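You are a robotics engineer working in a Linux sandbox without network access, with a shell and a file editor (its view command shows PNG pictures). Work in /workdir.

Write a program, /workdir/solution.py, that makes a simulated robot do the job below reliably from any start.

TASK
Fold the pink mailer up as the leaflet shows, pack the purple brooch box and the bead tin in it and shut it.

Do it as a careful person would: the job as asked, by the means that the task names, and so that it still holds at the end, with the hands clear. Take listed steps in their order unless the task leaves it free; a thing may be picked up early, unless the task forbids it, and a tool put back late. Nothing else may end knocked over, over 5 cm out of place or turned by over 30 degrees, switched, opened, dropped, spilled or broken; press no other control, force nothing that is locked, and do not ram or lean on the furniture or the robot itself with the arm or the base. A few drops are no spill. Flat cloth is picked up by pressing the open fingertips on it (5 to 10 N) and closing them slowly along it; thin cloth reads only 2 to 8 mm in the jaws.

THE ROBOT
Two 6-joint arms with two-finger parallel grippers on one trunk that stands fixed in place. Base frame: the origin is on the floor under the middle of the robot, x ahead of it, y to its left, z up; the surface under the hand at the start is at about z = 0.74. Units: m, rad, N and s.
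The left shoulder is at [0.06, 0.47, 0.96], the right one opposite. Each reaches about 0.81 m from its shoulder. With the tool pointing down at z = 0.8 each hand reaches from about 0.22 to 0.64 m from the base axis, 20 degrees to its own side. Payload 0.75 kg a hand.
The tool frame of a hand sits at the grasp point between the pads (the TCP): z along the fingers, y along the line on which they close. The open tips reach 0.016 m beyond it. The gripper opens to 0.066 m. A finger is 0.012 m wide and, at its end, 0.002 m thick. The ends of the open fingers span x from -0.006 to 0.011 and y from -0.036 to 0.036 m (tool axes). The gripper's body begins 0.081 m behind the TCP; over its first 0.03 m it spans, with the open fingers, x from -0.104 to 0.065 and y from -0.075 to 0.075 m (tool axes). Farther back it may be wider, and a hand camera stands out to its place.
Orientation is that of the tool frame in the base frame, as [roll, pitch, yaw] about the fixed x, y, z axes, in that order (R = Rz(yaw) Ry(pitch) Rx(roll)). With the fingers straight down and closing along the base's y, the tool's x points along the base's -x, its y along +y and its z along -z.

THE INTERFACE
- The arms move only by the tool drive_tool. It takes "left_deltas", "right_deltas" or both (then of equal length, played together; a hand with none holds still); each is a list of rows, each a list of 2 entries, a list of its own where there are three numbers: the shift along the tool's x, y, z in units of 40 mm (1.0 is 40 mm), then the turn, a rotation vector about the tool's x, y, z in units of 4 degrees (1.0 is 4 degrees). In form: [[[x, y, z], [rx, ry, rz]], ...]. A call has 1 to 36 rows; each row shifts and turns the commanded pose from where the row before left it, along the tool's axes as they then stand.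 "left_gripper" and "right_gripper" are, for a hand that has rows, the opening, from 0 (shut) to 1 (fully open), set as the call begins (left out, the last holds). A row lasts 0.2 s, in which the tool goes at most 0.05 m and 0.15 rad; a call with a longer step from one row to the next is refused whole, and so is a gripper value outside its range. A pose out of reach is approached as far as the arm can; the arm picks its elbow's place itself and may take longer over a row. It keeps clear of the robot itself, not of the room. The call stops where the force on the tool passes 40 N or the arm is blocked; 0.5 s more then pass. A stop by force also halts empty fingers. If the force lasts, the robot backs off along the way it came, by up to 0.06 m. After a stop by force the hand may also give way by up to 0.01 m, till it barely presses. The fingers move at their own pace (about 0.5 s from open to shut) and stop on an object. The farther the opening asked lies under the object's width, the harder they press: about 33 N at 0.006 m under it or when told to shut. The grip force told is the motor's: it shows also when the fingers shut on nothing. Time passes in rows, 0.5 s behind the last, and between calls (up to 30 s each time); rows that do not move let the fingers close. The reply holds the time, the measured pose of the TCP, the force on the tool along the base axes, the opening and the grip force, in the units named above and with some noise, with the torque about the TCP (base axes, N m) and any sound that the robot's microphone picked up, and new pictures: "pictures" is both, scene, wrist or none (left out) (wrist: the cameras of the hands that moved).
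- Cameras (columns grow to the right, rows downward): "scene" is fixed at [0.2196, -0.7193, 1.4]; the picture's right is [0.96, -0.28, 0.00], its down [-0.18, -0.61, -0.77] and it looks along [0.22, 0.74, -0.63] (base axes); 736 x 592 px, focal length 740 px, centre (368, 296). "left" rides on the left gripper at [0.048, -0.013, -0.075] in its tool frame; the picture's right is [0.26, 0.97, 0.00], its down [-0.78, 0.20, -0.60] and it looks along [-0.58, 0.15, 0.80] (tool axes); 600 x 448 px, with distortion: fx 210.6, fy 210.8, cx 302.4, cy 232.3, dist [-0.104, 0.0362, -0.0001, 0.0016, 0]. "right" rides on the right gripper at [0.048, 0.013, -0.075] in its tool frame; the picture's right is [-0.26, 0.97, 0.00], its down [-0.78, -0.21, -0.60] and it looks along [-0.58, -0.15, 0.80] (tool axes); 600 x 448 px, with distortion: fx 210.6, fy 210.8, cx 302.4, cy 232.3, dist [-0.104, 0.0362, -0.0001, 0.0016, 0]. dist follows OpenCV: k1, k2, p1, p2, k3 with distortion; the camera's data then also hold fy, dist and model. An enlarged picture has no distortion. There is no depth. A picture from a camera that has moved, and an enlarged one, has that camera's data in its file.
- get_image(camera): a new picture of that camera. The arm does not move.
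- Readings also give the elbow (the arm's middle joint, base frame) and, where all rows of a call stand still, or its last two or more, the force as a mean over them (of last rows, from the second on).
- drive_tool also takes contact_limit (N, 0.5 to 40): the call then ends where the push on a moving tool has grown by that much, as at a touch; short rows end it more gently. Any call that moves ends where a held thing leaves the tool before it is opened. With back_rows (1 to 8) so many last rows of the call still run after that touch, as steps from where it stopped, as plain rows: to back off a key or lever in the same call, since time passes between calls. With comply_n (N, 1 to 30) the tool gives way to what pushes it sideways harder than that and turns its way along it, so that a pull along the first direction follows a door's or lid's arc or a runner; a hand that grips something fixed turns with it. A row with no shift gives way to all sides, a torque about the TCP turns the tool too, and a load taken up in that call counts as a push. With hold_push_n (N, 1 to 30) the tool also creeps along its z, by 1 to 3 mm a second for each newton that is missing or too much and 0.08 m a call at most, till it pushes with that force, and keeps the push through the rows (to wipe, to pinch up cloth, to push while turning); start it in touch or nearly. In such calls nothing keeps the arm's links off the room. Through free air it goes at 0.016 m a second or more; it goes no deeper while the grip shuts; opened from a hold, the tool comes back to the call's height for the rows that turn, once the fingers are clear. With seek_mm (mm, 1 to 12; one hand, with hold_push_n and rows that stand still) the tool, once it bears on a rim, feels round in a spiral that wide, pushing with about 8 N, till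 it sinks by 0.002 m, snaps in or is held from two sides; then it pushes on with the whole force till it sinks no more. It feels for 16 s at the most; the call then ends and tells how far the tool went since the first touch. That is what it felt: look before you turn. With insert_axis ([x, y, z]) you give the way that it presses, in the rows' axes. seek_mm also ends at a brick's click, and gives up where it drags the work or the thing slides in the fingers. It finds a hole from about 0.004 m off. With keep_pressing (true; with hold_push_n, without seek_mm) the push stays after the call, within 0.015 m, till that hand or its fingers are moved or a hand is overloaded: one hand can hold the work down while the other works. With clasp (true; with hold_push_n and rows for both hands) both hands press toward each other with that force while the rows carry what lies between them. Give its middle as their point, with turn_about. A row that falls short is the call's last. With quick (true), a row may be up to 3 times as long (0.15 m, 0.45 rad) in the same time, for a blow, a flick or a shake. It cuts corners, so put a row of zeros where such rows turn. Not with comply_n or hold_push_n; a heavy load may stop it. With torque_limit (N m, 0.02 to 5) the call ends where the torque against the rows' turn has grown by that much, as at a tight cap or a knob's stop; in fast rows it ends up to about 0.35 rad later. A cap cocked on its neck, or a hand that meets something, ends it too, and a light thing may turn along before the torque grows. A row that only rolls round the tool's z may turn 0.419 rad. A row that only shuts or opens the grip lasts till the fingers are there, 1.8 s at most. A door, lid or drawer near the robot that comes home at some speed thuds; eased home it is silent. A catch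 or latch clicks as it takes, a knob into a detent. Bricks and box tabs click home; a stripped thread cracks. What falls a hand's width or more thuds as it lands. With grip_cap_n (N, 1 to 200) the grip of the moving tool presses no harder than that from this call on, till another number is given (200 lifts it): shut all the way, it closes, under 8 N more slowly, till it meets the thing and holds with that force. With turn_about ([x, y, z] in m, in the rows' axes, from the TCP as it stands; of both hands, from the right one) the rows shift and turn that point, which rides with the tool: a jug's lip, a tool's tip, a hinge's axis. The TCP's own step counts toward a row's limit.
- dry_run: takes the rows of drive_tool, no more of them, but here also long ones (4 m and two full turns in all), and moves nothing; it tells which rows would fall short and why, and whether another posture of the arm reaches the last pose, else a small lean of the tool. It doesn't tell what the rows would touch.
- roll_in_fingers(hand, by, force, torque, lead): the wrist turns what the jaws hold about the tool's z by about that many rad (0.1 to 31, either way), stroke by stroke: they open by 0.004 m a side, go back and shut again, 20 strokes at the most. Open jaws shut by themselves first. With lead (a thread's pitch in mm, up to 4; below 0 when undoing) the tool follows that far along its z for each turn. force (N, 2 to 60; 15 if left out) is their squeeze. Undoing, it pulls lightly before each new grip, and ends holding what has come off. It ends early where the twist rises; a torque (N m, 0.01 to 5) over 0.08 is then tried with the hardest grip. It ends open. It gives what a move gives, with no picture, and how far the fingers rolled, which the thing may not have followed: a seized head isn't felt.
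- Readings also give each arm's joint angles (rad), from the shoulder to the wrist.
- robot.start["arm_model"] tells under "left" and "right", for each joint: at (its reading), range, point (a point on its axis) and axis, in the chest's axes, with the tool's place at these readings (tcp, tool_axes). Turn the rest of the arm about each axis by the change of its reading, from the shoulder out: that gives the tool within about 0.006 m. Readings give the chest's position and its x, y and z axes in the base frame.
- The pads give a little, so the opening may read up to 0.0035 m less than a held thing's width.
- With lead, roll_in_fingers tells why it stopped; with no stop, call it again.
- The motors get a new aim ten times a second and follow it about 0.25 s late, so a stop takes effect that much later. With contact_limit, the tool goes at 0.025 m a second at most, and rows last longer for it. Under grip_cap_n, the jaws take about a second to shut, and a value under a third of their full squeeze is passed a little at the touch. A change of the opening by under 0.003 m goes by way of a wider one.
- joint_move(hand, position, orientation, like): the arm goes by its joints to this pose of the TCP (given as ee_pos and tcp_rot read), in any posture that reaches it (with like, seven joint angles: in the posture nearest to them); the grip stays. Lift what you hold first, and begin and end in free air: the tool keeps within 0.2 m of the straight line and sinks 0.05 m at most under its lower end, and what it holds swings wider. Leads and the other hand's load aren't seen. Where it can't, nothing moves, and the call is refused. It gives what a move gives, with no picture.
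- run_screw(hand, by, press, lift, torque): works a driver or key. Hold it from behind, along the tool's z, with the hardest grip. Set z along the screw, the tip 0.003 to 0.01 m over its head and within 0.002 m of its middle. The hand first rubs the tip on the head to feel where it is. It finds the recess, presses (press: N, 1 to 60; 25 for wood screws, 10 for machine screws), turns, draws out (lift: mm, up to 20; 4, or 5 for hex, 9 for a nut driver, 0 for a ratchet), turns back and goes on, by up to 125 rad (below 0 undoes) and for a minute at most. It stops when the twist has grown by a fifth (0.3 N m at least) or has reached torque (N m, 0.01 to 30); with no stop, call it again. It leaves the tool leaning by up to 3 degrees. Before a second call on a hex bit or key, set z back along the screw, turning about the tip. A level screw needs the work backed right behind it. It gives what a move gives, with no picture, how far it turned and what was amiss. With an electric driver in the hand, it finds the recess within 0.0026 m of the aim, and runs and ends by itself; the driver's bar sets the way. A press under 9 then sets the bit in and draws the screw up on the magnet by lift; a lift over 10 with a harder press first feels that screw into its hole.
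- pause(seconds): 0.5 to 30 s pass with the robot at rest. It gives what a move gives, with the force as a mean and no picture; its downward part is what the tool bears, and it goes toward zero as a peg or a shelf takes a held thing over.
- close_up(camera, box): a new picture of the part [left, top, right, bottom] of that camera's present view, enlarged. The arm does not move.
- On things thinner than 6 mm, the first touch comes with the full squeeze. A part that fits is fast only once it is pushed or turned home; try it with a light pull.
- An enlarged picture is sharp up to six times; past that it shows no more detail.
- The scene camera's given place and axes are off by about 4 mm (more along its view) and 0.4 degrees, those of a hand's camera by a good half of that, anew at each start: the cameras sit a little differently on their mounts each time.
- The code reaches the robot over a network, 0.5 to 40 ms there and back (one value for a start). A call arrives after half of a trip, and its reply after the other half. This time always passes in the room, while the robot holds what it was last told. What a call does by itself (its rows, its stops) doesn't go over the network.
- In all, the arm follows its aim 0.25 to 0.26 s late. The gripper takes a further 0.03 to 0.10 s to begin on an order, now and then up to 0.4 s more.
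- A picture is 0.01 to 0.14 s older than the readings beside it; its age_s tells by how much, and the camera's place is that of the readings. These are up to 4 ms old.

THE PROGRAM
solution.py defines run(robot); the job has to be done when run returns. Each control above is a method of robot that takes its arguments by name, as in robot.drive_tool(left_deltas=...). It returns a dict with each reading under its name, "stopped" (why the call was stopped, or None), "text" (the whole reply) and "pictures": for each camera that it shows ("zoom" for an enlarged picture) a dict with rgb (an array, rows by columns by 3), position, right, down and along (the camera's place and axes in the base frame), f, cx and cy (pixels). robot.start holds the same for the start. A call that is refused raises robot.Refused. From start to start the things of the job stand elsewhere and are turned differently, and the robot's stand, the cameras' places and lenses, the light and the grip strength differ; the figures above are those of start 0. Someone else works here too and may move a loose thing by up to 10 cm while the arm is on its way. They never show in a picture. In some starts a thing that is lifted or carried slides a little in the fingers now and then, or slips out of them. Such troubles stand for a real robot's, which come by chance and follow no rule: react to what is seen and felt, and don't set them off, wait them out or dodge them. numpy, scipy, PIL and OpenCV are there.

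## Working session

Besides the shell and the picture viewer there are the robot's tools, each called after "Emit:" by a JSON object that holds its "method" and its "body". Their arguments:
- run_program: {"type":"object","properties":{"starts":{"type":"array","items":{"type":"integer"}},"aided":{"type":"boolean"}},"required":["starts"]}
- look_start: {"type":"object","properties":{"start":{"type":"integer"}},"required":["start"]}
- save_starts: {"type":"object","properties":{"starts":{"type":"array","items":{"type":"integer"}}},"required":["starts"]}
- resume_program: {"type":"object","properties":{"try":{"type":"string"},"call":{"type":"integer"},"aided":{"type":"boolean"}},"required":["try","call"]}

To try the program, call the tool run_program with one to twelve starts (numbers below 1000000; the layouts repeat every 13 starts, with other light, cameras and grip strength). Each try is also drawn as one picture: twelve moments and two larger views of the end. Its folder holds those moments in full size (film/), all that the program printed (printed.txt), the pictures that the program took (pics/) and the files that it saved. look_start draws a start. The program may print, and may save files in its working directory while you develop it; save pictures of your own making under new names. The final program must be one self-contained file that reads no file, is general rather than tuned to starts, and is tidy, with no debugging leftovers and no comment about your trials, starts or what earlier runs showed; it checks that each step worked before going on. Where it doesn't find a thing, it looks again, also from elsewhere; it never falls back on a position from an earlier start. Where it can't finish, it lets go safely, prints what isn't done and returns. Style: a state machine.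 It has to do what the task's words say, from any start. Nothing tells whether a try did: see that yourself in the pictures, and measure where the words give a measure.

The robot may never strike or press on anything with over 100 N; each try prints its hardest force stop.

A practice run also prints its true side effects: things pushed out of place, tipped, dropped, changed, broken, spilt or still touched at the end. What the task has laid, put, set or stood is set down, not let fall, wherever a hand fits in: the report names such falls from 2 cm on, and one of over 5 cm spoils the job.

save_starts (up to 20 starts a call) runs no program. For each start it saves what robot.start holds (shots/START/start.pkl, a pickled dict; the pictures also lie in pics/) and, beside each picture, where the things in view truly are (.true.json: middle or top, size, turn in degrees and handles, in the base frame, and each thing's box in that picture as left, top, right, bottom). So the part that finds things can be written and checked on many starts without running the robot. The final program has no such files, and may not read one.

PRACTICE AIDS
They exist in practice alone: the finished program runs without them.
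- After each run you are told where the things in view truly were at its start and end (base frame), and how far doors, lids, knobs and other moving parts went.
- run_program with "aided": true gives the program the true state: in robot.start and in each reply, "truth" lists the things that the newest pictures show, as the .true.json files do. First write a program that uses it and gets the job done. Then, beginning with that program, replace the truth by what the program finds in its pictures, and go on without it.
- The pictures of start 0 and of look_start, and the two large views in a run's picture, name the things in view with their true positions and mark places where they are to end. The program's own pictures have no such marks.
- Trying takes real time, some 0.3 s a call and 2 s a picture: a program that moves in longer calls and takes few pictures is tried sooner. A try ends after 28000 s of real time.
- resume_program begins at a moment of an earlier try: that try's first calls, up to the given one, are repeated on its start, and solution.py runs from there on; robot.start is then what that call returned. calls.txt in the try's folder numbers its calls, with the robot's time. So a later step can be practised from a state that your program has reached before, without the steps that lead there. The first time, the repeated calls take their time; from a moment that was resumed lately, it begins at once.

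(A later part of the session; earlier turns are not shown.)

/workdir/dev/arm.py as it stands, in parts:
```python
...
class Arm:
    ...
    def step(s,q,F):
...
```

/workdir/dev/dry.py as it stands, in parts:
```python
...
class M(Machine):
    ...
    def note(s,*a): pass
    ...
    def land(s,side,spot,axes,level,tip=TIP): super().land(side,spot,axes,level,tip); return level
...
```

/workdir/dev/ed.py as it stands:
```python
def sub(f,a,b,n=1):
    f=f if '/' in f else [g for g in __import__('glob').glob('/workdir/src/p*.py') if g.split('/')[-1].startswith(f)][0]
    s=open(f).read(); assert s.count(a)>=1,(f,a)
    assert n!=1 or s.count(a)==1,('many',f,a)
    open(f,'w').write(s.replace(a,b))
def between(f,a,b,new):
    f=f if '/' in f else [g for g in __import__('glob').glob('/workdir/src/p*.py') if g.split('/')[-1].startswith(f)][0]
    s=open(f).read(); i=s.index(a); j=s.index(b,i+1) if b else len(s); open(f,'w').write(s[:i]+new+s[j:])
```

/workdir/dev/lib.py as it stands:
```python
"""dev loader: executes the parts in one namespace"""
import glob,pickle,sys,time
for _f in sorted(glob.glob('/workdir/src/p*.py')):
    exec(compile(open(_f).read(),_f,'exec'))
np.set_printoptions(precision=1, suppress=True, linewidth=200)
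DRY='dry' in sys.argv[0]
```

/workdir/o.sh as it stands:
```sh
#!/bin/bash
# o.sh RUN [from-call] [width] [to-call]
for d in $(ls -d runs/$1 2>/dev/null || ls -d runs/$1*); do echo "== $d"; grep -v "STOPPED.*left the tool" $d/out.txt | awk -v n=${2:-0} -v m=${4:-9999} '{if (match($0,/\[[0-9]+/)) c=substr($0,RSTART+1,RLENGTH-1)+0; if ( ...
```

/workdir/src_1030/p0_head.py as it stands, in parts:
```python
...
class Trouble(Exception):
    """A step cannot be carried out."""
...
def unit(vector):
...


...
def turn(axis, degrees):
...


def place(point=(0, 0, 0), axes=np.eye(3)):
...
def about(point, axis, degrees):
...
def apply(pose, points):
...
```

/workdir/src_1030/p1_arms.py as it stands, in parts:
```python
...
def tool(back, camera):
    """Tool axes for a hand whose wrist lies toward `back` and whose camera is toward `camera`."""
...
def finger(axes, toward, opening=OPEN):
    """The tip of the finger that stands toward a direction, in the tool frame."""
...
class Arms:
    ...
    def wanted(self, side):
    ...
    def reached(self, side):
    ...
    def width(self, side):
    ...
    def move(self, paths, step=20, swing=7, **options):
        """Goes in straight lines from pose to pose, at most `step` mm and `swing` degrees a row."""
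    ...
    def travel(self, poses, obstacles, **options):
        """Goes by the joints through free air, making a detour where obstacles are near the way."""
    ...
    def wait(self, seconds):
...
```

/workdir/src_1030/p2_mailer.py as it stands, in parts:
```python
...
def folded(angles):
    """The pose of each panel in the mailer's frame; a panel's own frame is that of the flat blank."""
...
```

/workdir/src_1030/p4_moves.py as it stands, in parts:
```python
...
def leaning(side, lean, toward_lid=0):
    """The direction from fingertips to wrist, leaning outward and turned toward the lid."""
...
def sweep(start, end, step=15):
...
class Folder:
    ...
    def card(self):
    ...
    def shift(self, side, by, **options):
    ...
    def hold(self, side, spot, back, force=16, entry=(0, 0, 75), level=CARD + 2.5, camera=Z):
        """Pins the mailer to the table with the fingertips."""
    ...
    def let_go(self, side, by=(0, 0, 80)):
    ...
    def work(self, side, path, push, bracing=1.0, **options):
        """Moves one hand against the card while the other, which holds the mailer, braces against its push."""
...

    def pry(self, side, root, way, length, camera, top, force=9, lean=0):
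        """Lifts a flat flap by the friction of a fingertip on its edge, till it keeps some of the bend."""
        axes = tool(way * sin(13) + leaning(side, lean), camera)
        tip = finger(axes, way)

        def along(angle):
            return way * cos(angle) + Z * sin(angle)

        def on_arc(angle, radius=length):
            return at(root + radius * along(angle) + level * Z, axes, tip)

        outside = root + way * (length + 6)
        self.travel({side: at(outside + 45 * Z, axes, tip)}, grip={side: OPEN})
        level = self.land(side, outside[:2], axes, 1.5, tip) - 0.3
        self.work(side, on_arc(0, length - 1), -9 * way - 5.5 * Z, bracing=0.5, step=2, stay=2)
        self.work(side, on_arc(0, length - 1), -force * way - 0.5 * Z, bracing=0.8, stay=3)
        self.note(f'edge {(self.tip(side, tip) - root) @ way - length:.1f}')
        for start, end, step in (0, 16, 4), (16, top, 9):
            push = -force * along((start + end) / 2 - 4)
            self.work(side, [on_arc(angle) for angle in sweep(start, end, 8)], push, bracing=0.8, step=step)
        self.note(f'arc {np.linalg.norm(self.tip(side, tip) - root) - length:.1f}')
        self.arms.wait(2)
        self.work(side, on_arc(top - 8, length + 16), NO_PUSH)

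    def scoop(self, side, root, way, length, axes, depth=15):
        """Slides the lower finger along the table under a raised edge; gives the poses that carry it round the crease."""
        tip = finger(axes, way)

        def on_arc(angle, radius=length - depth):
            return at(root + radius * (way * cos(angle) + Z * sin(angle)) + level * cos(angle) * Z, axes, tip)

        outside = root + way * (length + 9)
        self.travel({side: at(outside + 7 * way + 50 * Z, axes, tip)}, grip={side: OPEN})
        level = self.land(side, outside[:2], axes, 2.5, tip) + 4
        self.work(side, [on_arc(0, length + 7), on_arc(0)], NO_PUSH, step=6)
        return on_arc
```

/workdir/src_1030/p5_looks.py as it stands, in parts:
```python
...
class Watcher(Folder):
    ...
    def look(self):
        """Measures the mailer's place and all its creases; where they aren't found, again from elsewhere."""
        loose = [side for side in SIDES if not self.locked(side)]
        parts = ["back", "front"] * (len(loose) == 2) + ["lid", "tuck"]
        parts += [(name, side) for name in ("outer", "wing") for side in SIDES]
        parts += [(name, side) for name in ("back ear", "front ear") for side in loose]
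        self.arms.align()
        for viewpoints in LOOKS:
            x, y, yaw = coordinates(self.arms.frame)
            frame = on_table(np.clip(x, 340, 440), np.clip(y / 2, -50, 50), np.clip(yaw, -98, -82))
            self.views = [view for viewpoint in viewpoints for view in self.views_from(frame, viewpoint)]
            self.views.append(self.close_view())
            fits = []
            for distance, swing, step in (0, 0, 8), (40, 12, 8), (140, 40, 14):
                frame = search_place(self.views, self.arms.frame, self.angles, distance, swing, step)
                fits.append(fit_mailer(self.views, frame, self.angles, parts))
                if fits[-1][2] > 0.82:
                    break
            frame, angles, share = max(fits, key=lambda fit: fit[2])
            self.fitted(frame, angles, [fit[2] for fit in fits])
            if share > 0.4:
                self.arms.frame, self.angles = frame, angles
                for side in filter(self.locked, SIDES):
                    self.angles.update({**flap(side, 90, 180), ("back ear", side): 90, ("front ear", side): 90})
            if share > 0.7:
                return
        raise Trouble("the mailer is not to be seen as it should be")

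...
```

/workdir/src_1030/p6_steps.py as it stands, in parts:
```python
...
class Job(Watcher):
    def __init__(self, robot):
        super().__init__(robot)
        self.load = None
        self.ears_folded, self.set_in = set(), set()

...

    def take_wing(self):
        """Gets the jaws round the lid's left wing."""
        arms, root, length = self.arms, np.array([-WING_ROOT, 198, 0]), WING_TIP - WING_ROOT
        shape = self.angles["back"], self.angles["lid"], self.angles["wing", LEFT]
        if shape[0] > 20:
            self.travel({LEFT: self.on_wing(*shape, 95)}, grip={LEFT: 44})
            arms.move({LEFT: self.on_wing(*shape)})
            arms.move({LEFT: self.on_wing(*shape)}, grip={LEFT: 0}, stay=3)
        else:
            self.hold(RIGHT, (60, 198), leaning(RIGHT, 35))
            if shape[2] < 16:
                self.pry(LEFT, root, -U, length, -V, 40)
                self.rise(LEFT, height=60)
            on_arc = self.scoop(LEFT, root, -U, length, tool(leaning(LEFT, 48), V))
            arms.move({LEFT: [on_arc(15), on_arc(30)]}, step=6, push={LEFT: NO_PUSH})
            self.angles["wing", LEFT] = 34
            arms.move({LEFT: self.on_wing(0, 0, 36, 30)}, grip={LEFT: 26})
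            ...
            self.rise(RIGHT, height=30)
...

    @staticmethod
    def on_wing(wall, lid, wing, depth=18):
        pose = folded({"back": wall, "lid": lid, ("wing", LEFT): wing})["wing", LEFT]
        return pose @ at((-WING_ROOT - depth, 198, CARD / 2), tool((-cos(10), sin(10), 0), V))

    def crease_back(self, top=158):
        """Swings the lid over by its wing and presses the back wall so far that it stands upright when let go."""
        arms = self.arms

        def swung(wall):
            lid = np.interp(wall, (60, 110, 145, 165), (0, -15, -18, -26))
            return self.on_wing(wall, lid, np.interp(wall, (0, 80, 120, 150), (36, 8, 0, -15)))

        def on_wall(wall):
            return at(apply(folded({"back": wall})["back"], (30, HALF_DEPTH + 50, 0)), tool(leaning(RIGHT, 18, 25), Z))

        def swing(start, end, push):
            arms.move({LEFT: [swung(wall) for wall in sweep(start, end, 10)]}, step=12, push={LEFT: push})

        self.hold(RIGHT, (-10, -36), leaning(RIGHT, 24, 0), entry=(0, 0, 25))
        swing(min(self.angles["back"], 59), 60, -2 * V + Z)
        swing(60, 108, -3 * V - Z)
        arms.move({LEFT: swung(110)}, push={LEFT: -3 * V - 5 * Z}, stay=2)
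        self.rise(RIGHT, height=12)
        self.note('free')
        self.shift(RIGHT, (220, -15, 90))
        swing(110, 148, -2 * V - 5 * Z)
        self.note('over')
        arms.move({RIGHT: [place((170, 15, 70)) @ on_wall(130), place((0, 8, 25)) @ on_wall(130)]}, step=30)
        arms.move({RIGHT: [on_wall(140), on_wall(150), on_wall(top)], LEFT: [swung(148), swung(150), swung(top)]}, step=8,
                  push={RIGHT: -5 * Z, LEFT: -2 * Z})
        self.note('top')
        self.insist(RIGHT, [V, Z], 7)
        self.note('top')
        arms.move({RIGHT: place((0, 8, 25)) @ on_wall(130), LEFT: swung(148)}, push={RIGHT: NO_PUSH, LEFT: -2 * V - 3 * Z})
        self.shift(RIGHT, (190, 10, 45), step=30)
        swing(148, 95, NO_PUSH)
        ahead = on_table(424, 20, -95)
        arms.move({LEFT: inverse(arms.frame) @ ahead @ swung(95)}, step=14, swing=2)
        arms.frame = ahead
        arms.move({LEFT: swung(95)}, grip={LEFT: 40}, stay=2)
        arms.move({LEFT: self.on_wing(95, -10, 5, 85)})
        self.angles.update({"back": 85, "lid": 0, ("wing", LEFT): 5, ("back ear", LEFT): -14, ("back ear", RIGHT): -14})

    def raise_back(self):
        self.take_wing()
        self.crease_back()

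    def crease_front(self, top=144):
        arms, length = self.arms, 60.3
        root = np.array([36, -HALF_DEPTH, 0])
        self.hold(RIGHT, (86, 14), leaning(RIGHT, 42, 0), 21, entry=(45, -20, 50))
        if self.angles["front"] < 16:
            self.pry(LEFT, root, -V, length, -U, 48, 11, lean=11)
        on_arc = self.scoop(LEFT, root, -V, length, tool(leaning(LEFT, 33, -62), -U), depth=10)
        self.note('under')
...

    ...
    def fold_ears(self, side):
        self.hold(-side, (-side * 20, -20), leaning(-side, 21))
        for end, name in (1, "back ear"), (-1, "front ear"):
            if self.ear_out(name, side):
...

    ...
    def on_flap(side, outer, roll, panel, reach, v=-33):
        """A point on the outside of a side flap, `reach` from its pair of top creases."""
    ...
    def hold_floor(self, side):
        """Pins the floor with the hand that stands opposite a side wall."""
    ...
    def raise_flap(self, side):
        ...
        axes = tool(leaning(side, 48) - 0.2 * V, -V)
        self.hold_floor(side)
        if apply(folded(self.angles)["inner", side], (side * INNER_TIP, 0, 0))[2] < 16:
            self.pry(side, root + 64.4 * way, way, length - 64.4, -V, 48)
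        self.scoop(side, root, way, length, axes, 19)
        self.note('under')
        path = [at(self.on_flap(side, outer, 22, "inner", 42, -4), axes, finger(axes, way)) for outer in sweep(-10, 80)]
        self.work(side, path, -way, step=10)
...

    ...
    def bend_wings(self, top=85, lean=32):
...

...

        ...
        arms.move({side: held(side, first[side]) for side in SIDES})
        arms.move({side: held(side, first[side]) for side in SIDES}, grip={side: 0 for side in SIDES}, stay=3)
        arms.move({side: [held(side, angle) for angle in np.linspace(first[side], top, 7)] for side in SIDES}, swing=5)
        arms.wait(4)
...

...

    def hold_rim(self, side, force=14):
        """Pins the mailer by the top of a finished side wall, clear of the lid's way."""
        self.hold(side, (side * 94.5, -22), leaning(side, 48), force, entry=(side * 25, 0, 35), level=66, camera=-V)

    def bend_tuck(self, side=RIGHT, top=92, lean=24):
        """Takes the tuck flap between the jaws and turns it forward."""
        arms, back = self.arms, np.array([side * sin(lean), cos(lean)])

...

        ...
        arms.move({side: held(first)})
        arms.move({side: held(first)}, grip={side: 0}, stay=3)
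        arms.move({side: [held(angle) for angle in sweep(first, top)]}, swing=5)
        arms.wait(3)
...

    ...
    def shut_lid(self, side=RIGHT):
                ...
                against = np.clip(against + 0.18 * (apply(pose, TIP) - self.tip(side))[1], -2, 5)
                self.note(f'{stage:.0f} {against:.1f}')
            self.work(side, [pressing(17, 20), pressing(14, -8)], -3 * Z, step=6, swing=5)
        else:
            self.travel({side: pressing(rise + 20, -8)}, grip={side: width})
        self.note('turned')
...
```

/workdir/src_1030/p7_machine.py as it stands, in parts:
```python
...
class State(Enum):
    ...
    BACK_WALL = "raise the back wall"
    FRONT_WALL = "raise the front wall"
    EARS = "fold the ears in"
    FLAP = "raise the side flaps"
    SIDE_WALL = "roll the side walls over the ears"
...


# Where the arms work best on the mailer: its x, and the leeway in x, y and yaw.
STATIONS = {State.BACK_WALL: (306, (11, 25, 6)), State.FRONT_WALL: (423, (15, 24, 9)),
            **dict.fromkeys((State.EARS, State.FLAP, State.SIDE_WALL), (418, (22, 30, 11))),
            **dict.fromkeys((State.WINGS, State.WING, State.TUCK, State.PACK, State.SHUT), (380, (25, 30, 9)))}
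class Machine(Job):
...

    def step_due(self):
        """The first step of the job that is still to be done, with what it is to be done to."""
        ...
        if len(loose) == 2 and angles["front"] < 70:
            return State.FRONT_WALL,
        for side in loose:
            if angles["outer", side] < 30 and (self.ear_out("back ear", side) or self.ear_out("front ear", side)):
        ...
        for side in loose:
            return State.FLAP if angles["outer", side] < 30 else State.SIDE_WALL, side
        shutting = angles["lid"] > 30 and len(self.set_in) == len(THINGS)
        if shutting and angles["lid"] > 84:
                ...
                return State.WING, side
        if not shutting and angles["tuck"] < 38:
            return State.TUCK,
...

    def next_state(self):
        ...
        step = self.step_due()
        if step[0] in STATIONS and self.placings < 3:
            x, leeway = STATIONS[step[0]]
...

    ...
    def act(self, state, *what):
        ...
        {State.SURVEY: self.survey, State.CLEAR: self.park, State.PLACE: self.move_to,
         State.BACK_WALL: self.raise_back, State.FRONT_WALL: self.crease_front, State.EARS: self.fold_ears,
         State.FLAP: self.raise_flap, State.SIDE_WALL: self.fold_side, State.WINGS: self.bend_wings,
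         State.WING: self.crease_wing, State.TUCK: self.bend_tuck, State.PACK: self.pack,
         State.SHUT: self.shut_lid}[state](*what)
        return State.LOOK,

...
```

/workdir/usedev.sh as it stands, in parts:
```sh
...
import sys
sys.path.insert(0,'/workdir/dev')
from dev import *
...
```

```bash
cd /workdir; ./o.sh 078_start11 552 220 600; ./o.sh 078_start22 633 220; for s in 0 1 4 20 22 23 25; do ./o.sh 078_start$s 150 170 | grep -A3 -m1 "EARS -1" | grep -v "EARS\|lbe=1[0-9][0-9]"; ./o.sh 078_start$s 150 170 | grep -B1 -m1 "EARS -1" | head -1; done
```

```text
== runs/078_start11
 [552 924s] look [386 10 -93] q93 err[-0.6 -0.2 0.6]
 [552 924s] packed brooch box [-34 6 3] 0.64
 [552 924s] packed bead tin [28 -6 3] 0.59
[552 924s] SHUT @45:30
 [559 943s] 82 1.3 dM[-2 -12 -0] bw=87 l=12 liw=102 lwt=77 rlw=92 rwt=78 tf=63 |l [-104 -14 51] e[-9.8 8 -13.1] w0 |r [15 28 169] e[-4.8 -7.1 -2.5] w66
 [561 945s] 70 1.8 dM[-2 -12 -0] bw=91 l=16 liw=102 lwt=77 rlw=92 rwt=78 tf=78 |l [-104 -22 47] e[-9.2 0.2 -17.1] w0 |r [16 10 161] e[-4.4 -2.9 0.8] w61
 [563 947s] 58 2.4 dM[-2 -12 -0] bw=91 l=28 liw=102 lwt=77 rlw=92 rwt=78 tf=89 |l [-103 -28 45] e[-8.3 -5.9 -19 ] w0 |r [15 -9 148] e[-5.4 -3.1 3.8] w58
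 [565 949s] 48 2.0 dM[-1 10 5] bw=91 l=45 liw=102 lwt=77 riw=102 rlw=92 rwt=78 tf=82 |l [-101 -31 45] e[-6.2 -8.5 -19.2] w0 |r [19 -15 126] e[-1.4 2 -1.6] w54
 [567 951s] 41 1.1 dM[-3 23 7] bw=91 l=56 liw=102 lwt=77 rlw=92 rwt=78 tf=68 |l [-101 -32 45] e[-6 -9.7 -19.2] w0 |r [20 -17 116] e[0.3 4.9 0.6] w48
 [569 952s] 37 0.4 dM[-3 28 8] bw=91 l=62 liw=102 lwt=77 rlw=92 rwt=78 tf=67 |l [-102 -32 45] e[-7.3 -9.7 -20 ] w0 |r [20 -20 104] e[0.1 3.7 -3.7] w46
 [571 954s] 34 0.1 dM[-4 30 8] bw=91 l=65 liw=102 lwt=77 rlw=92 rwt=78 tf=64 |l [-103 -30 45] e[-8.6 -7.5 -19.9] w0 |r [20 -23 99] e[0.3 2.1 -3.7] w44
 [573 955s] 26 -0.4 dM[-5 31 8] bw=91 l=71 liw=102 lwt=77 rlw=92 rwt=78 tf=63 |l [-103 -29 45] e[-8.5 -7.3 -19.8] w0 |r [20 -27 87] e[0.1 2.6 -3.4] w44
 [575 956s] 20 -1.1 dM[-5 31 8] bw=91 l=75 liw=102 lwt=77 rlw=92 rwt=78 tf=59 |l [-104 -27 44] e[-9.3 -5.2 -20.2] w0 |r [20 -31 77] e[0.2 3.8 -3.6] w48
 [577 959s] turned dM[-4 29 8] bw=91 l=81 liw=102 lwt=77 rlw=92 rwt=78 |l [-103 -24 46] e[-8.6 -2 -18.7] w0 |r [20 -39 82] e[0.1 1.4 -5.4] w48
 [579 961s] down dM[-3 28 8] bw=91 l=88 liw=102 lwt=77 rlw=92 rwt=78 tf=-2 |l [-103 -24 46] e[-8.6 -1.5 -18.6] w0 |r [20 -40 69] e[0.4 3.4 1.6] w48
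 [582 971s] free dM[-3 25 8] bw=91 l=64 liw=102 lwt=77 rlw=92 rwt=78 tf=8 |l [-103 -22 46] e[-8.2 -0.2 -18.4] w0 |r [20 -43 126] e[-0.3 -0.1 -3.9] w48
 [592 981s] look [413 4 -83] q99 err[-1.5 0.3 0.8] bw=91 l=53 tf=11 llw=111(90!)
[592 981s] PLACE 380 @46:58
== runs/078_start22
 [633 1054s] look [381 7 -92] q98 err[0.8 -0.9 -0.5]
 [633 1054s] packed brooch box [-34 -5 3] 0.48
 [633 1054s] packed bead tin [30 -9 3] 0.76
[633 1054s] SHUT @48:21
 [640 1073s] 82 0.4 dM[2 -1 -1] bw=88 l=15 liw=101 lwt=78 rwt=78 |l [-94 -23 64] e[1 -1.4 -0.5] w0
 [642 1075s] 70 0.9 dM[2 -1 -1] bw=91 l=21 liw=101 lwt=78 rwt=78 tf=64 |l [-94 -23 64] e[0.7 -1.5 -0.4] w0 |r [18 10 162] e[-2 -2.7 1.6] w61
 [644 1077s] 58 1.3 dM[2 -1 -1] bw=91 l=33 liw=101 lwt=78 rwt=78 tf=72 |l [-94 -23 64] e[0.7 -1.3 -0.4] w0 |r [17 -8 147] e[-2.6 -2.4 2.6] w58
 [646 1079s] 48 1.9 dM[2 -1 -1] bw=91 l=44 liw=101 lwt=78 rwt=78 tf=81 |l [-94 -23 64] e[0.2 -1.3 -0.4] w0 |r [16 -21 131] e[-3.5 -3.6 3.6] w54
 [648 1080s] 41 2.6 dM[2 0 -1] bw=91 l=50 liw=101 lwt=78 rwt=78 tf=94 |l [-95 -23 64] e[-0.5 -1.5 -0.2] w0 |r [16 -25 119] e[-3.7 -3.5 3.9] w49
 [650 1082s] 37 3.2 dM[2 0 -1] bw=91 l=55 liw=101 lwt=78 rwt=78 tf=103 |l [-95 -24 64] e[-0.5 -1.5 -0.2] w0 |r [16 -27 109] e[-3.5 -3.4 1.3] w47
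 [652 1083s] 34 3.4 dM[1 0 -1] bw=91 l=57 liw=101 lwt=78 rwt=78 tf=112 |l [-95 -24 64] e[-0.6 -1.5 -0.2] w0 |r [16 -26 105] e[-3.8 -0.9 2 ] w44
 [654 1084s] 26 3.3 dM[1 0 0] bw=91 l=65 liw=101 lwt=78 rwt=78 tf=113 |l [-95 -24 64] e[-0.6 -1.6 -0.3] w0 |r [18 -29 90] e[-1.7 0.3 0.2] w44
 [656 1086s] 20 2.2 dM[1 0 0] bw=91 l=66 liw=101 lwt=78 rwt=78 tf=115 |l [-95 -24 64] e[-0.6 -1.7 -0.3] w0 |r [22 -28 81] e[1.9 6.3 1 ] w46
 [658 1089s] turned dM[1 0 0] bw=91 l=73 liw=101 lwt=78 rwt=78 tf=98 |l [-94 -23 64] e[0.6 -1.3 -0.4] w0 |r [22 -35 89] e[2.3 5.3 1.4] w48
 [660 1091s] down dM[1 1 0] bw=91 l=91 liw=101 lwt=78 rwt=78 tf=88 |l [-94 -23 64] e[0.7 -1.2 -0.4] w0 |r [24 -41 65] e[4.4 2.4 -1.9] w48
 [663 1101s] free dM[1 1 0] bw=91 l=91 liw=101 lwt=78 rwt=78 tf=88 |l [-94 -23 64] e[0.8 -0.8 -0.4] w0 |r [19 -45 132] e[-1 -2.2 1.8] w48
 [673 1111s] look [383 7 -91] q100 err[1.4 -0.5 -0.1] bw=90 l=111(91!) tf=90
[673 1111s] DONE
 [272 441s] top dM[18 23 -14] fw=98 lbe=81 lfe=21 liw=0 lwt=2 rwt=0 |l [-93 -12 18] e[-28.8 20.5 -3.9] w0 |r [36 -4 3] e[16.1 16 0.2] w0
 [284 461s] look [444 -19 -107] q92 err[0.1 1 -0.1] llw=-15(-2!) lbe=83 lfe=6 lwt=1 liw=0
 [258 401s] look [428 -0 -93] q95 err[-1.1 0.5 -0.2] fw=86 lfe=-13 rfe=-13
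 [194 325s] top dM[25 22 -17] fw=94 lbe=84 lfe=28 |l [-92 -11 16] e[-27.7 20.1 -6.1] w0 |r [38 -7 3] e[18.2 13.5 -0.7] w0
 [206 345s] look [451 -33 -106] q27/97 err[2.1 -0.8 0 ] lbe=84 lfe=-2
 [180 283s] look [433 -9 -90] q96 err[0.5 -0.8 -0.9] fw=89 lfe=-22 rfe=-23
 [210 350s] top dM[18 22 -14] fw=98 lbe=82 lfe=21 liw=-0 lwt=1 |l [-94 -14 17] e[-30 18.7 -4.8] w0 |r [35 -6 3] e[14.6 14.2 -0.5] w0
 [222 370s] look [438 -19 -109] q95 err[-0.7 0.3 -0 ] lbe=82 lfe=5
 [196 310s] look [422 1 -96] q97 err[-0.1 0.3 0.2] fw=87 lfe=-13 rfe=-14
 [239 396s] top dM[17 21 -13] fw=97 lbe=81 lfe=22 |l [-96 -14 16] e[-31.9 18.3 -5.9] w0 |r [34 -6 3] e[13.8 14.1 -0.5] w0
 [251 417s] look [443 -14 -110] q93 err[-0.1 -0.2 -0.5] lbe=81 lfe=7
 [225 356s] look [428 5 -97] q98 err[-0.7 0.2 -0.2] fw=87 lfe=-13 rfe=-13
 [194 326s] top dM[4 1 -2] fw=81 lbe=81 lfe=139 |l [-66 -31 21] e[-1.9 1.5 -0.8] w0 |r [23 -19 4] e[3.3 0.6 -0.6] w0
 [206 346s] look [426 -7 -94] q97 err[1.6 -1.1 -0.1] fw=81 lbe=82 lfe=80
 [180 284s] look [426 -1 -93] q96 err[0.9 -1.1 -0.5] fw=87 lfe=-13 rfe=-13
 [239 394s] top dM[4 6 -3] fw=85 lbe=84 lfe=139 liw=0 lwt=0 rwt=0 |l [-65 -25 22] e[-1.2 5.8 0.1] w0 |r [24 -18 4] e[4.4 2.2 0.1] w0
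 [251 414s] look [439 -7 -95] q95 err[-0 1.6 0.6] fw=84 lbe=85 lfe=79
 [225 353s] look [437 0 -92] q96 err[0.1 1.3 0.5] fw=91 lfe=-30 rfe=-30
 [210 352s] top dM[6 8 -5] fw=77 lbe=81 lfe=148 liw=0 |l [-68 -30 21] e[-4.1 2 -0.9] w0 |r [26 -15 3] e[6.3 5 -0.2] w0
 [222 372s] look [423 -7 -100] q96 err[-0.5 0.5 -0.3] fw=76 lbe=81 lfe=87
 [196 311s] look [419 3 -96] q96 err[0.1 0.6 -0.2] fw=87 lfe=-14 rfe=-14
```

```bash
cd /workdir; awk '$1>=553 && $1<=560' runs/078_start11/log.txt; awk '$1>=494 && $1<=503' runs/078_start11/log.txt; for r in runs/076_start* runs/078_start18; do grep -h -A1 "\] SHUT" $r/out.txt | tail -1 | cut -c1-200; done; ls runs/078_start11/*.jpg | tail -22 | head -14 | tr '\n' ' '
```

```text
553 929s l p[373 147 116] F[-6 4 3] q[ 28 23 116 71 46 -29] w0.0 | r p[ 262 -128 214] F[ 2 7 -3] q[ 73 2 115 -35 53 77] w65.8
554 930s l p[371 122 87] F[-7 5 5] q[ 32 28 114 78 43 -34] w0.0 | r p[ 262 -128 214] F[ 2 7 -1] q[ 73 2 115 -35 53 77] w65.8
555 932s l p[372 122 77] F[0 0 4] q[ 32 30 113 79 43 -36] w0.0 | r p[ 262 -128 214] F[ 2 6 -2] q[ 73 2 115 -35 53 77] w65.8
556 933s l p[372 123 73] F[-6 4 19] q[ 32 30 113 78 42 -35] w0.0 | r p[ 262 -128 214] F[ 2 6 -2] q[ 73 2 115 -35 53 77] w65.8
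557 939s l p[373 123 73] F[-5 4 19] q[ 32 30 113 78 42 -35] w0.0 | r p[ 469 -134 187] F[ 2 -1 3] q[ 18 51 66 75 96 -47] w65.8
558 941s l p[373 123 73] F[-5 3 19] q[ 32 30 113 78 42 -35] w0.0 | r p[462 -26 182] F[-16 -10 3] q[ 29 61 48 79 89 -36] w66.0
559 943s l p[377 129 64] F[ 1 -1 3] q[ 31 31 113 78 41 -35] w0.0 | r p[420 -18 179] F[15 9 -3] q[ 33 47 69 74 77 -55] w66.1
494 826s l p[375 146 114] F[-7 4 3] q[ 28 23 115 72 46 -30] w0.0 | r p[ 264 -130 212] F[ 3 8 -2] q[ 73 2 115 -35 54 78] w65.5
495 827s l p[371 122 87] F[-6 4 3] q[ 32 28 113 77 43 -33] w0.0 | r p[ 264 -130 212] F[ 2 7 -2] q[ 73 2 115 -35 54 78] w65.5
496 828s l p[371 122 75] F[-1 2 3] q[ 32 30 113 78 43 -35] w0.0 | r p[ 264 -130 212] F[ 2 6 -2] q[ 73 2 115 -35 54 78] w65.5
497 830s l p[371 122 75] F[ 0 1 16] q[ 32 30 113 78 42 -35] w0.0 | r p[ 264 -131 212] F[ 3 7 -2] q[ 73 2 115 -35 54 78] w65.5
498 833s l p[371 122 75] F[ 0 1 16] q[ 32 30 113 78 42 -35] w0.0 | r p[ 464 -123 237] F[-13 -8 -4] q[ 32 29 68 24 75 -58] w44.5
499 835s l p[371 122 75] F[-1 1 16] q[ 32 30 113 78 42 -35] w0.0 | r p[467 -34 227] F[-17 -13 -4] q[ 40 44 43 22 81 -48] w44.5
500 836s l p[371 122 75] F[-1 1 16] q[ 32 30 113 78 42 -35] w0.0 | r p[468 -33 228] F[-16 -14 0] q[ 40 45 42 22 81 -47] w1.7
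501 841s l p[371 122 75] F[ 0 1 16] q[ 32 30 113 78 42 -35] w0.0 | r p[417 -32 186] F[0 0 6] q[ 65 34 107 -124 60 60] w1.7
502 844s l p[371 122 75] F[-2 1 16] q[ 32 30 113 78 42 -35] w0.0 | r p[417 -32 186] F[0 1 5] q[ 65 34 107 -125 60 60] w1.7
503 846s l p[371 122 75] F[-1 2 15] q[ 32 30 113 78 42 -35] w0.0 | r p[430 -32 213] F[1 2 1] q[ 57 22 94 -51 28 -2] w1.7
 [728 1217s] 82 dM[0 1 0] bw=91 l=12 liw=93 lwt=87 rwt=77 tf=55 |l [-92 -22 64] e[2 -0 -0.7] w0 |r [19 28 169] e[-1 -7 -2] w66
 [587 972s] 82 dM[-1 1 1] bw=88 l=14 liw=104 lwt=75 rlw=92 rwt=76 tf=58 |l [-94 -25 63] e[0.2 -3.3 -0.4] w0 |r [18 34 168] e[-1.7 -1.2 -3.2] w66
 [672 1130s] 82 dM[-1 2 0] bw=88 l=13 rlw=92 rwt=76 |l [-93 -28 62] e[1.3 -6 -0.1] w0
 [549 944s] 82 dM[1 -0 -1] bw=91 l=11 liw=101 lwt=78 rwt=75 tf=54 |l [-94 -20 65] e[0.6 1.9 -0.6] w0 |r [16 29 171] e[-3.7 -6.3 0.1] w66
 [674 1166s] 82 0.9 dM[-0 0 1] bw=91 l=11 lwt=78 rlw=92 rwt=75 tf=54 |l [-94 -20 64] e[1 1.6 -0.4] w0 |r [19 30 172] e[-1.2 -5.1 0.6] w66
runs/078_start11/s390.jpg runs/078_start11/s392.jpg runs/078_start11/s394.jpg runs/078_start11/s397.jpg runs/078_start11/s400.jpg runs/078_start11/s408.jpg runs/078_start11/s458.jpg runs/078_start11/s480.jpg runs/078_start11/s524.jpg runs/078_start11/s543.jpg runs/078_start11/s559.jpg runs/078_start11/s561.jpg runs/078_start11/s563.jpg runs/078_start11/s565.jpg 
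```

```bash
cd /workdir/dev; cat > /tmp/ed1.py <<'E'
import sys; sys.path.insert(0,'/workdir/dev')
from ed import *
between('p4','    def pry(','    def scoop(','''    def clamp(self, *sides):
        """Shuts the jaws on a single layer of card."""
        self.arms.move({side: self.arms.wanted(side) for side in sides}, grip={side: 0 for side in sides}, stay=3)
        if not all(1.1 < self.arms.width(side) < 5 for side in sides):
            raise Trouble("the card is not between the jaws")

''')
between('p6','    def take_wing(','    def crease_back(','''    @staticmethod
    def on_wing(side, wall, lid, wing, depth=18):
        pose = folded({"back": wall, "lid": lid, ("wing", side): wing})["wing", side]
        return pose @ at((side * (WING_ROOT + depth), 198, CARD / 2), tool((side * cos(10), sin(10), 0), V))

    def take_wing(self, side, *shape):
        """Gets the jaws round a wing of the raised lid."""
        self.travel({side: self.on_wing(side, *shape, 95)}, grip={side: 50})
        self.arms.move({side: self.on_wing(side, *shape)})
        self.clamp(side)

    def pry_lid(self, top=32, force=11):
        """Lifts the flat lid by the friction of a fingertip on a wing's far edge, till it keeps some of the bend."""
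        edge, way = np.array([-112, 227.2, 0]), unit((-0.318, 0.948, 0))
        axes = tool(way * sin(11) + leaning(LEFT, 10, -18), -np.cross(way, Z))
        tip = finger(axes, way)

        def on_arc(angle, out=0):
            return at(apply(folded({"back": angle})["back"], edge + out * way + level * Z), axes, tip)

        self.travel({LEFT: at(edge + 7 * way + 45 * Z, axes, tip)}, grip={LEFT: OPEN})
        level = self.land(LEFT, (edge + 7 * way)[:2], axes, 1.5, tip) - 0.3
        self.work(LEFT, on_arc(0, -1), -9 * way - 5.5 * Z, bracing=0.5, step=2, stay=2)
        self.note(f'edge {(self.tip(LEFT, tip) - edge) @ way:.1f}')
        for start, end in (0, top / 2), (top / 2, top):
            push = -force * turn(U, (start + end) / 2 - 4) @ way
            self.work(LEFT, [on_arc(angle) for angle in sweep(start, end, 8)], push, bracing=0.55, step=9)
        self.note(f'arc {gap(self.arms.reached(LEFT), on_arc(top))[0]:.1f}')
        self.arms.wait(2)
        self.work(LEFT, on_arc(top - 8, 14), NO_PUSH, step=10)
        self.shift(LEFT, (-85, -25, 0))
        self.angles["back"] = top / 2

    def start_crease(self, side, name, spot, top):
        """Pins a flat panel and tips the rest of the mailer up about its crease, till the panel keeps some of the bend."""
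        arms, (_, root, way, _) = self.arms, PANELS[name]
        self.hold(side, spot, leaning(side, 50, -8), 21, entry=(side * 25, 0, 45))
        self.take_wing(-side, self.angles["back"], self.angles["lid"], self.angles["wing", -side])
        held = arms.wanted(-side)

        def tip_over(start, end, push):
            path = [about(np.r_[root, 0], np.cross(Z, way), angle) @ held for angle in sweep(start, end, 6)]
            arms.move({-side: path}, step=14, push={-side: push})

        tip_over(0, top, 2.5 * Z)
        self.note('tipped')
        arms.wait(2)
        tip_over(top, top / 2, NO_PUSH)
        self.let_go(side, (side * 70, -15, 45))
        tip_over(top / 2, 0, NO_PUSH)
        arms.move({-side: held}, grip={-side: 40}, stay=2)
        arms.move({-side: held @ place(-70 * Z)})
        self.angles[name] = top / 2.5
        self.started.add(name)

''')
sub('p6','return self.on_wing(wall, lid, np.interp','return self.on_wing(LEFT, wall, lid, np.interp')
sub('p6','    def crease_back(self, top=158):','    def raise_back(self, top=158):')
sub('p6','''        self.hold(RIGHT, (-10, -36), leaning(RIGHT, 24, 0), entry=(0, 0, 25))
        swing(min(self.angles["back"], 59), 60, -2 * V + Z)
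''','''        wall = self.angles["back"]
        self.hold(RIGHT, (-14, -26), leaning(RIGHT, 24), 21, entry=(0, 0, 25))
        if wall > 24:
            self.take_wing(LEFT, wall, self.angles["lid"], max(self.angles["wing", LEFT], 36 - 0.45 * wall))
        else:
            if wall < 8:
                self.pry_lid()
            self.scoop(LEFT, np.array([-WING_ROOT, 198, 0]), -U, WING_TIP - WING_ROOT, tool(leaning(LEFT, 48), V))
            self.note('under')
            arms.move({LEFT: swung(wall := 48)}, step=9)
            self.clamp(LEFT)
        self.note('gripped')
        swing(min(wall, 59), 60, -2 * V + Z)
''')
sub('p6','self.on_wing(95, -10, 5, 85)','self.on_wing(LEFT, 95, -10, 5, 85)')
sub('p6','''    def raise_back(self):
        self.take_wing()
        self.crease_back()

''','')
sub('p6','''    def crease_front(self, top=144):
        arms, length = self.arms, 60.3
        root = np.array([36, -HALF_DEPTH, 0])
''','''    def start_front(self):
        self.start_crease(RIGHT, "front", (45, -80), 42)

    def start_flap(self, side):
        self.start_crease(side, ("outer", side), (side * 140, -20), 30)

    def raise_front(self, top=141):
        """Carries the front wall round on a finger, so far that it stands upright when let go."""
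        root, length = np.array([36, -HALF_DEPTH, 0]), 60.3
        self.started.discard("front")
''')
sub('p6','''        if self.angles["front"] < 16:
            self.pry(LEFT, root, -V, length, -U, 48, 11, lean=11)
''','')
sub('p6','''        self.hold_floor(side)
        if apply(folded(self.angles)["inner", side], (side * INNER_TIP, 0, 0))[2] < 16:
            self.pry(side, root + 64.4 * way, way, length - 64.4, -V, 48)
''','''        self.started.discard(("outer", side))
        self.hold_floor(side)
''')
sub('p6','self.on_flap(side, outer, 22, "inner", 42, -4), axes, finger(axes, way)) for outer in sweep(-10, 80)]','self.on_flap(side, outer, 10, "inner", 42, -4), axes, finger(axes, way)) for outer in sweep(0, 84)]')
sub('p6','self.ears_folded, self.set_in = set(), set()','self.started, self.ears_folded, self.set_in = set(), set(), set()')
sub('p6','''        self.hold(-side, (-side * 20, -20), leaning(-side, 21))
        for end''','''        """The hand that pins the floor also keeps the front wall from being pushed over."""
        self.hold(-side, (-side * 20, -33), leaning(-side, 21), 19)
        for end''')
sub('p6','''        arms.move({side: held(side, first[side]) for side in SIDES}, grip={side: 0 for side in SIDES}, stay=3)
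''','''        self.clamp(*SIDES)
''')
sub('p6','''        arms.move({side: held(first)}, grip={side: 0}, stay=3)
''','''        self.clamp(side)
''')
sub('p6','''    def hold_rim(self, side, force=14):''','''    def hold_rim(self, side):''')
sub('p6','''self.hold(side, (side * 94.5, -22), leaning(side, 48), force, entry''','''self.hold(side, (side * 92.5, -22), leaning(side, 48), 17, entry''')
sub('p6','''    def bend_tuck(self, side=RIGHT, top=92, lean=24):
        """Takes the tuck flap between the jaws and turns it forward."""
        arms, back''','''    def bend_tuck(self, side=RIGHT, top=92):
        """Takes the tuck flap between the jaws and turns it forward."""
        lean = np.interp(self.angles["lid"], (5, 35), (24, 85))
        arms, back''')
sub('p6','''                self.note(f'{stage:.0f} {against:.1f}')
''','''                self.note(f'{stage:.0f} {against:.1f}')
                if stage > 40 and self.tip(-side)[2] < WALL - 6:
                    raise Trouble("the holding hand has slipped off the wall")
''')
sub('p7','''    FRONT_WALL = "raise the front wall"
''','''    FRONT_CREASE = "bend the front wall off the table"
    FRONT_WALL = "raise the front wall"
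''')
sub('p7','''    FLAP = "raise''','''    FLAP_CREASE = "bend the side flaps off the table"
    FLAP = "raise''')
sub('p7','''State.FRONT_WALL: (423, (15, 24, 9)),
            **dict.fromkeys((State.EARS, State.FLAP,''','''
            **dict.fromkeys((State.FRONT_CREASE, State.FRONT_WALL), (423, (15, 24, 9))),
            **dict.fromkeys((State.EARS, State.FLAP_CREASE, State.FLAP,''')
sub('p7','(11, 25, 6)), \n','(11, 25, 6)),\n')
sub('p7','''            return State.FRONT_WALL,
''','''            return State.FRONT_WALL if self.off_table("front", 18) else State.FRONT_CREASE,
''')
sub('p7','''            return State.FLAP if angles["outer", side] < 30 else State.SIDE_WALL, side
''','''            if angles["outer", side] >= 30:
                return State.SIDE_WALL, side
            return State.FLAP if self.off_table(("outer", side), 12) else State.FLAP_CREASE, side
''')
sub('p7','''    def step_due(self):''','''    def off_table(self, crease, enough):
        """Whether a finger fits under a panel; half the angle will do where it has just been bent."""
        return self.angles[crease] > (enough / 2 if crease in self.started else enough)

    def step_due(self):''')
sub('p7','''        if not shutting and angles["tuck"] < 38:''','''        if angles["tuck"] < (28 if shutting else 38):''')
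sub('p7','''        if step[0] in STATIONS and self.placings < 3:''','''        if step[0] in STATIONS and self.placings < 3 and self.angles["lid"] < 30:''')
sub('p7','''         State.BACK_WALL: self.raise_back, State.FRONT_WALL: self.crease_front, State.EARS: self.fold_ears,
         State.FLAP: self.raise_flap, State.SIDE_WALL: self.fold_side, State.WINGS: self.bend_wings,
         State.WING: self.crease_wing, State.TUCK: self.bend_tuck, State.PACK: self.pack,
         State.SHUT: self.shut_lid}''','''         State.BACK_WALL: self.raise_back, State.FRONT_CREASE: self.start_front, State.FRONT_WALL: self.raise_front,
         State.EARS: self.fold_ears, State.FLAP_CREASE: self.start_flap, State.FLAP: self.raise_flap,
         State.SIDE_WALL: self.fold_side, State.WINGS: self.bend_wings, State.WING: self.crease_wing,
         State.TUCK: self.bend_tuck, State.PACK: self.pack, State.SHUT: self.shut_lid}''')
sub('p5','''        parts += [(name, side) for name in ("outer", "wing") for side in SIDES]
''','''        parts += [(name, side) for name in ["outer"] * bool(loose) + ["wing"] for side in SIDES]
''')
E
python /tmp/ed1.py && python dry.py 2>&1 | awk '/^== .*SIDE_WALL 1/{exit} {print}' | cut -c1-210
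```

```text
== 0s SURVEY [0. 0. 0.]
== 51s CLEAR brooch box [340.  50. -90.]
== 72s CLEAR bead tin [340.  50. -90.]
== 96s PLACE 306 [340.  50. -90.]
== 123s BACK_WALL [306.   0. -90.]
156s raise_back:111 Lfinger/Lwing=7
160s raise_back:113 Lfinger/Lwing=-1
== 206s FRONT_CREASE [424.  20. -95.]
213s start_front:141>start_crease:71 Rbrk/table=-4
214s start_front:141>start_crease:71 Rbrk/table=-12
215s start_front:141>start_crease:71 Rbrk/table=-11
223s start_front:141>start_crease:72 Lfinger/Lwing=-1
226s start_front:141>start_crease:79 Lfinger/Lwing=-1
231s start_front:141>start_crease:83 Rbrk/table=-3
233s start_front:141>start_crease:83 Rbrk/table=6
235s start_front:141>start_crease:84 Lfinger/Lwing=-1
== 248s FRONT_WALL [424.  20. -95.]
254s raise_front:150 Rrail/Rwing=7
262s raise_front:151 Lfinger/front=-1
265s raise_front:153 Lfinger/front=-1
280s raise_front:164 Rrail/Rwing=6
== 292s EARS -1 [424.  20. -95.]
297s fold_ears:196 Rfinger/front=2
298s fold_ears:196 Rfinger/front=-0 Rroot/front=6
299s fold_ears:196 Rfinger/front=-0 Rroot/front=7
304s fold_ears:199>fold_ear:182 Lfinger/Lback ear=-0
309s fold_ears:199>fold_ear:183 Lfinger/Lback ear=-1
321s fold_ears:199>fold_ear:182 Lfinger/Lfront ear=6
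327s fold_ears:199>fold_ear:183 Lfinger/Lfront ear=-1
== 345s EARS 1 [424.  20. -95.]
351s fold_ears:196 Lfinger/front=2
352s fold_ears:196 Lfinger/front=-0 Lroot/front=6
353s fold_ears:196 Lfinger/front=-1 Lroot/front=7
358s fold_ears:199>fold_ear:182 Rfinger/Rback ear=-0
364s fold_ears:199>fold_ear:183 Rfinger/Rback ear=-1 Rbrk/Rwing=6
376s fold_ears:199>fold_ear:182 Rfinger/Rfront ear=6
381s fold_ears:199>fold_ear:183 Rfinger/Rfront ear=-1
== 400s FLAP_CREASE -1 [424.  20. -95.]
406s start_flap:144>start_crease:71 Lbrk/table=-4
407s start_flap:144>start_crease:71 Lbrk/table=-12
408s start_flap:144>start_crease:71 Lbrk/table=-11
416s start_flap:144>start_crease:72 Rfinger/Rwing=-1
419s start_flap:144>start_crease:79 Rfinger/Rwing=-1 Rfinger/lid=-1 Rfinger/tuck=-1
422s start_flap:144>start_crease:82 Rfinger/tuck=-1 Rfinger/lid=-0 Rfinger/Rwing=6
423s start_flap:144>start_crease:83 Lbrk/table=-3
425s start_flap:144>start_crease:83 Lbrk/table=6
426s start_flap:144>start_crease:84 Rfinger/lid=-1 Rfinger/tuck=-1 Rfinger/Rwing=-1
== 439s FLAP -1 [424.  20. -95.]
455s raise_flap:219 Lfinger/Linner=6
459s raise_flap:222 Lfinger/Linner=-1
== 474s SIDE_WALL -1 [424.  20. -95.]
490s fold_side:290>roll_flap:243 Lfinger/Linner=-1 Lfinger/Louter=-1 Lcam/Linner=1 Lfinger/Ltop=-1 Lrail/Linner=0 Lroot/Linner=-1 Lfinger/Lback ear=5 Lfinger/Lfront ear=-1
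491s fold_side:290>roll_flap:244 Lfinger/Lback ear=6 Lfinger/Lfront ear=-0 Lfinger/Linner=-1 Lroot/Linner=0 Lrail/Linner=1
496s fold_side:290>roll_flap:250 Lfinger/Lback ear=6 Lfinger/Lfront ear=-0 Lfinger/Linner=-1 Lroot/Linner=0 Lrail/Linner=1
497s fold_side:290>roll_flap:252 Lfinger/Lback ear=5 Lfinger/Lfront ear=-1 Lfinger/Linner=-1 Lroot/Linner=-1 Lrail/Linner=-1 Lcam/Linner=-1 Lfinger/Ltop=-0 Lfinger/Louter=4
499s fold_side:290>roll_flap:255 Lfinger/Lback ear=5 Lfinger/Lfront ear=-1 Lfinger/Louter=4 Lfinger/Ltop=-0 Lfinger/Linner=-1 Lroot/Linner=0 Lrail/Linner=-0 Lcam/Linner=-1 hands=10
500s fold_side:290>roll_flap:257 Lfinger/Lback ear=5 Lfinger/Lfront ear=-1 Lfinger/Louter=4 Lfinger/Ltop=-0 Lfinger/Linner=-1 Lroot/Linner=0 Lrail/Linner=-0 Lcam/Linner=-1 hands=13
502s fold_side:290>roll_flap:258 Lfinger/Lback ear=5 Lfinger/Lfront ear=-1 Lfinger/Louter=4 Lfinger/Ltop=-0 Lfinger/Linner=-1 Lroot/Linner=0 Lrail/Linner=-0 Lcam/Linner=-1 hands=9 Rrail/front=7
503s fold_side:290>roll_flap:262 Lfinger/Lback ear=5 Lfinger/Lfront ear=-1 Lfinger/Louter=4 Lfinger/Ltop=-0 Lfinger/Linner=-1 Lroot/Linner=0 Lrail/Linner=-0 Lcam/Linner=-1 Rrail/front=6 hands=10 Rfinger/Louter=
504s fold_side:290>roll_flap:263 Lfinger/Lback ear=5 Lfinger/Lfront ear=-1 Lfinger/Louter=4 Lfinger/Ltop=-0 Lfinger/Linner=-1 Lroot/Linner=0 Lrail/Linner=-0 Lcam/Linner=-1 Rfinger/Louter=6 Rrail/front=6 hands=1
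505s fold_side:290>roll_flap:265 Lfinger/Lfront ear=3 Lfinger/Ltop=4 Lfinger/Linner=-1 Lroot/Linner=3 Lrail/Linner=4 Lcam/Linner=2
507s fold_side:291>seat_flap:273 hands=15
508s fold_side:291>seat_flap:273 Lfinger/Louter=2 Lfinger/Ltop=1 Lfinger/Linner=1 hands=13
509s fold_side:291>seat_flap:275 Lfinger/Louter=2 Lfinger/Ltop=1 Lfinger/Linner=1 hands=13
510s fold_side:291>seat_flap:276 Lfinger/Louter=2 Lfinger/Ltop=1 Lfinger/Linner=1 Rfinger/Lback ear=6 Rfinger/Lfront ear=2 Rfinger/Louter=6 Rfinger/Linner=-1 Rrail/front=7 hands=10
512s fold_side:291>seat_flap:278 Lfinger/Louter=2 Lfinger/Ltop=1 Lfinger/Linner=1 Rfinger/Lback ear=6 Rfinger/Lfront ear=2 Rfinger/Louter=6 Rfinger/Linner=-0 Rrail/front=7 hands=10
513s fold_side:291>seat_flap:278 Lfinger/Louter=2 Lfinger/Ltop=1 Lfinger/Linner=1 Rfinger/Lback ear=6 Rfinger/Lfront ear=2 Rfinger/Louter=6 Rfinger/Linner=-0 Rrail/front=7 hands=10
515s fold_side:291>seat_flap:278 Lfinger/Louter=2 Lfinger/Ltop=1 Lfinger/Linner=1 Rfinger/Lback ear=6 Rfinger/Lfront ear=2 Rfinger/Louter=6 Rfinger/Linner=-0 Rrail/front=7 hands=10
516s fold_side:291>seat_flap:278 Lfinger/Louter=2 Lfinger/Ltop=1 Lfinger/Linner=1 Rfinger/Lback ear=6 Rfinger/Lfront ear=2 Rfinger/Louter=6 Rfinger/Linner=-0 Rrail/front=7 hands=10
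518s fold_side:291>seat_flap:278 Lfinger/Louter=2 Lfinger/Ltop=1 Lfinger/Linner=1 Rfinger/Lback ear=6 Rfinger/Lfront ear=2 Rfinger/Louter=6 Rfinger/Linner=-0 Rrail/front=7 hands=10
519s fold_side:291>seat_flap:278 Lfinger/Louter=2 Lfinger/Ltop=1 Lfinger/Linner=1 Rfinger/Lback ear=6 Rfinger/Lfront ear=2 Rfinger/Louter=6 Rfinger/Linner=-0 Rrail/front=7 hands=10
521s fold_side:291>seat_flap:278 Lfinger/Louter=2 Lfinger/Ltop=1 Lfinger/Linner=1 Rfinger/Lback ear=6 Rfinger/Lfront ear=2 Rfinger/Louter=6 Rfinger/Linner=-0 Rrail/front=7 hands=10
522s fold_side:291>seat_flap:278 Lfinger/Louter=2 Lfinger/Ltop=1 Lfinger/Linner=1 Rfinger/Lback ear=6 Rfinger/Lfront ear=2 Rfinger/Louter=6 Rfinger/Linner=-0 Rrail/front=7 hands=10
524s fold_side:291>seat_flap:278 Lfinger/Louter=2 Lfinger/Ltop=1 Lfinger/Linner=1 Rfinger/Lback ear=6 Rfinger/Lfront ear=2 Rfinger/Louter=6 Rfinger/Linner=-0 Rrail/front=7 hands=10
525s fold_side:291>seat_flap:278 Lfinger/Louter=2 Lfinger/Ltop=1 Lfinger/Linner=1 Rfinger/Lback ear=6 Rfinger/Lfront ear=2 Rfinger/Louter=6 Rfinger/Linner=-0 Rrail/front=7 hands=10
527s fold_side:291>seat_flap:278 Lfinger/Louter=2 Lfinger/Ltop=1 Lfinger/Linner=1 Rfinger/Lback ear=6 Rfinger/Lfront ear=2 Rfinger/Louter=6 Rfinger/Linner=-0 Rrail/front=7 hands=10
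528s fold_side:291>seat_flap:278 Lfinger/Louter=2 Lfinger/Ltop=1 Lfinger/Linner=1 Rfinger/Lback ear=6 Rfinger/Lfront ear=2 Rfinger/Louter=6 Rfinger/Linner=-0 Rrail/front=7 hands=10
529s fold_side:291>seat_flap:283 Lfinger/Louter=2 Lfinger/Ltop=1 Lfinger/Linner=1 Rfinger/Lback ear=6 Rfinger/Lfront ear=2 Rfinger/Louter=6 Rfinger/Linner=-0 Rrail/front=7 hands=10
530s fold_side:291>seat_flap:284 hands=13
532s fold_side:292 Rfinger/Linner=5
== 541s FLAP_CREASE 1 [424.  20. -95.]
547s start_flap:144>start_crease:71 Rbrk/table=-4
549s start_flap:144>start_crease:71 Rbrk/table=-12
550s start_flap:144>start_crease:71 Rbrk/table=-11
558s start_flap:144>start_crease:72 Lfinger/Lwing=-1
560s start_flap:144>start_crease:79 Lfinger/Lwing=-1 Lfinger/lid=-1 Lfinger/tuck=-1
564s start_flap:144>start_crease:82 Lfinger/tuck=-1 Lfinger/lid=-1 Lfinger/Lwing=5
565s start_flap:144>start_crease:83 Rbrk/table=-3
566s start_flap:144>start_crease:83 Rbrk/table=6
568s start_flap:144>start_crease:84 Lfinger/lid=-1 Lfinger/tuck=-1 Lfinger/Lwing=-1
== 581s FLAP 1 [424.  20. -95.]
597s raise_flap:219 Rfinger/Rinner=6
602s raise_flap:222 Rfinger/Rinner=-1
```

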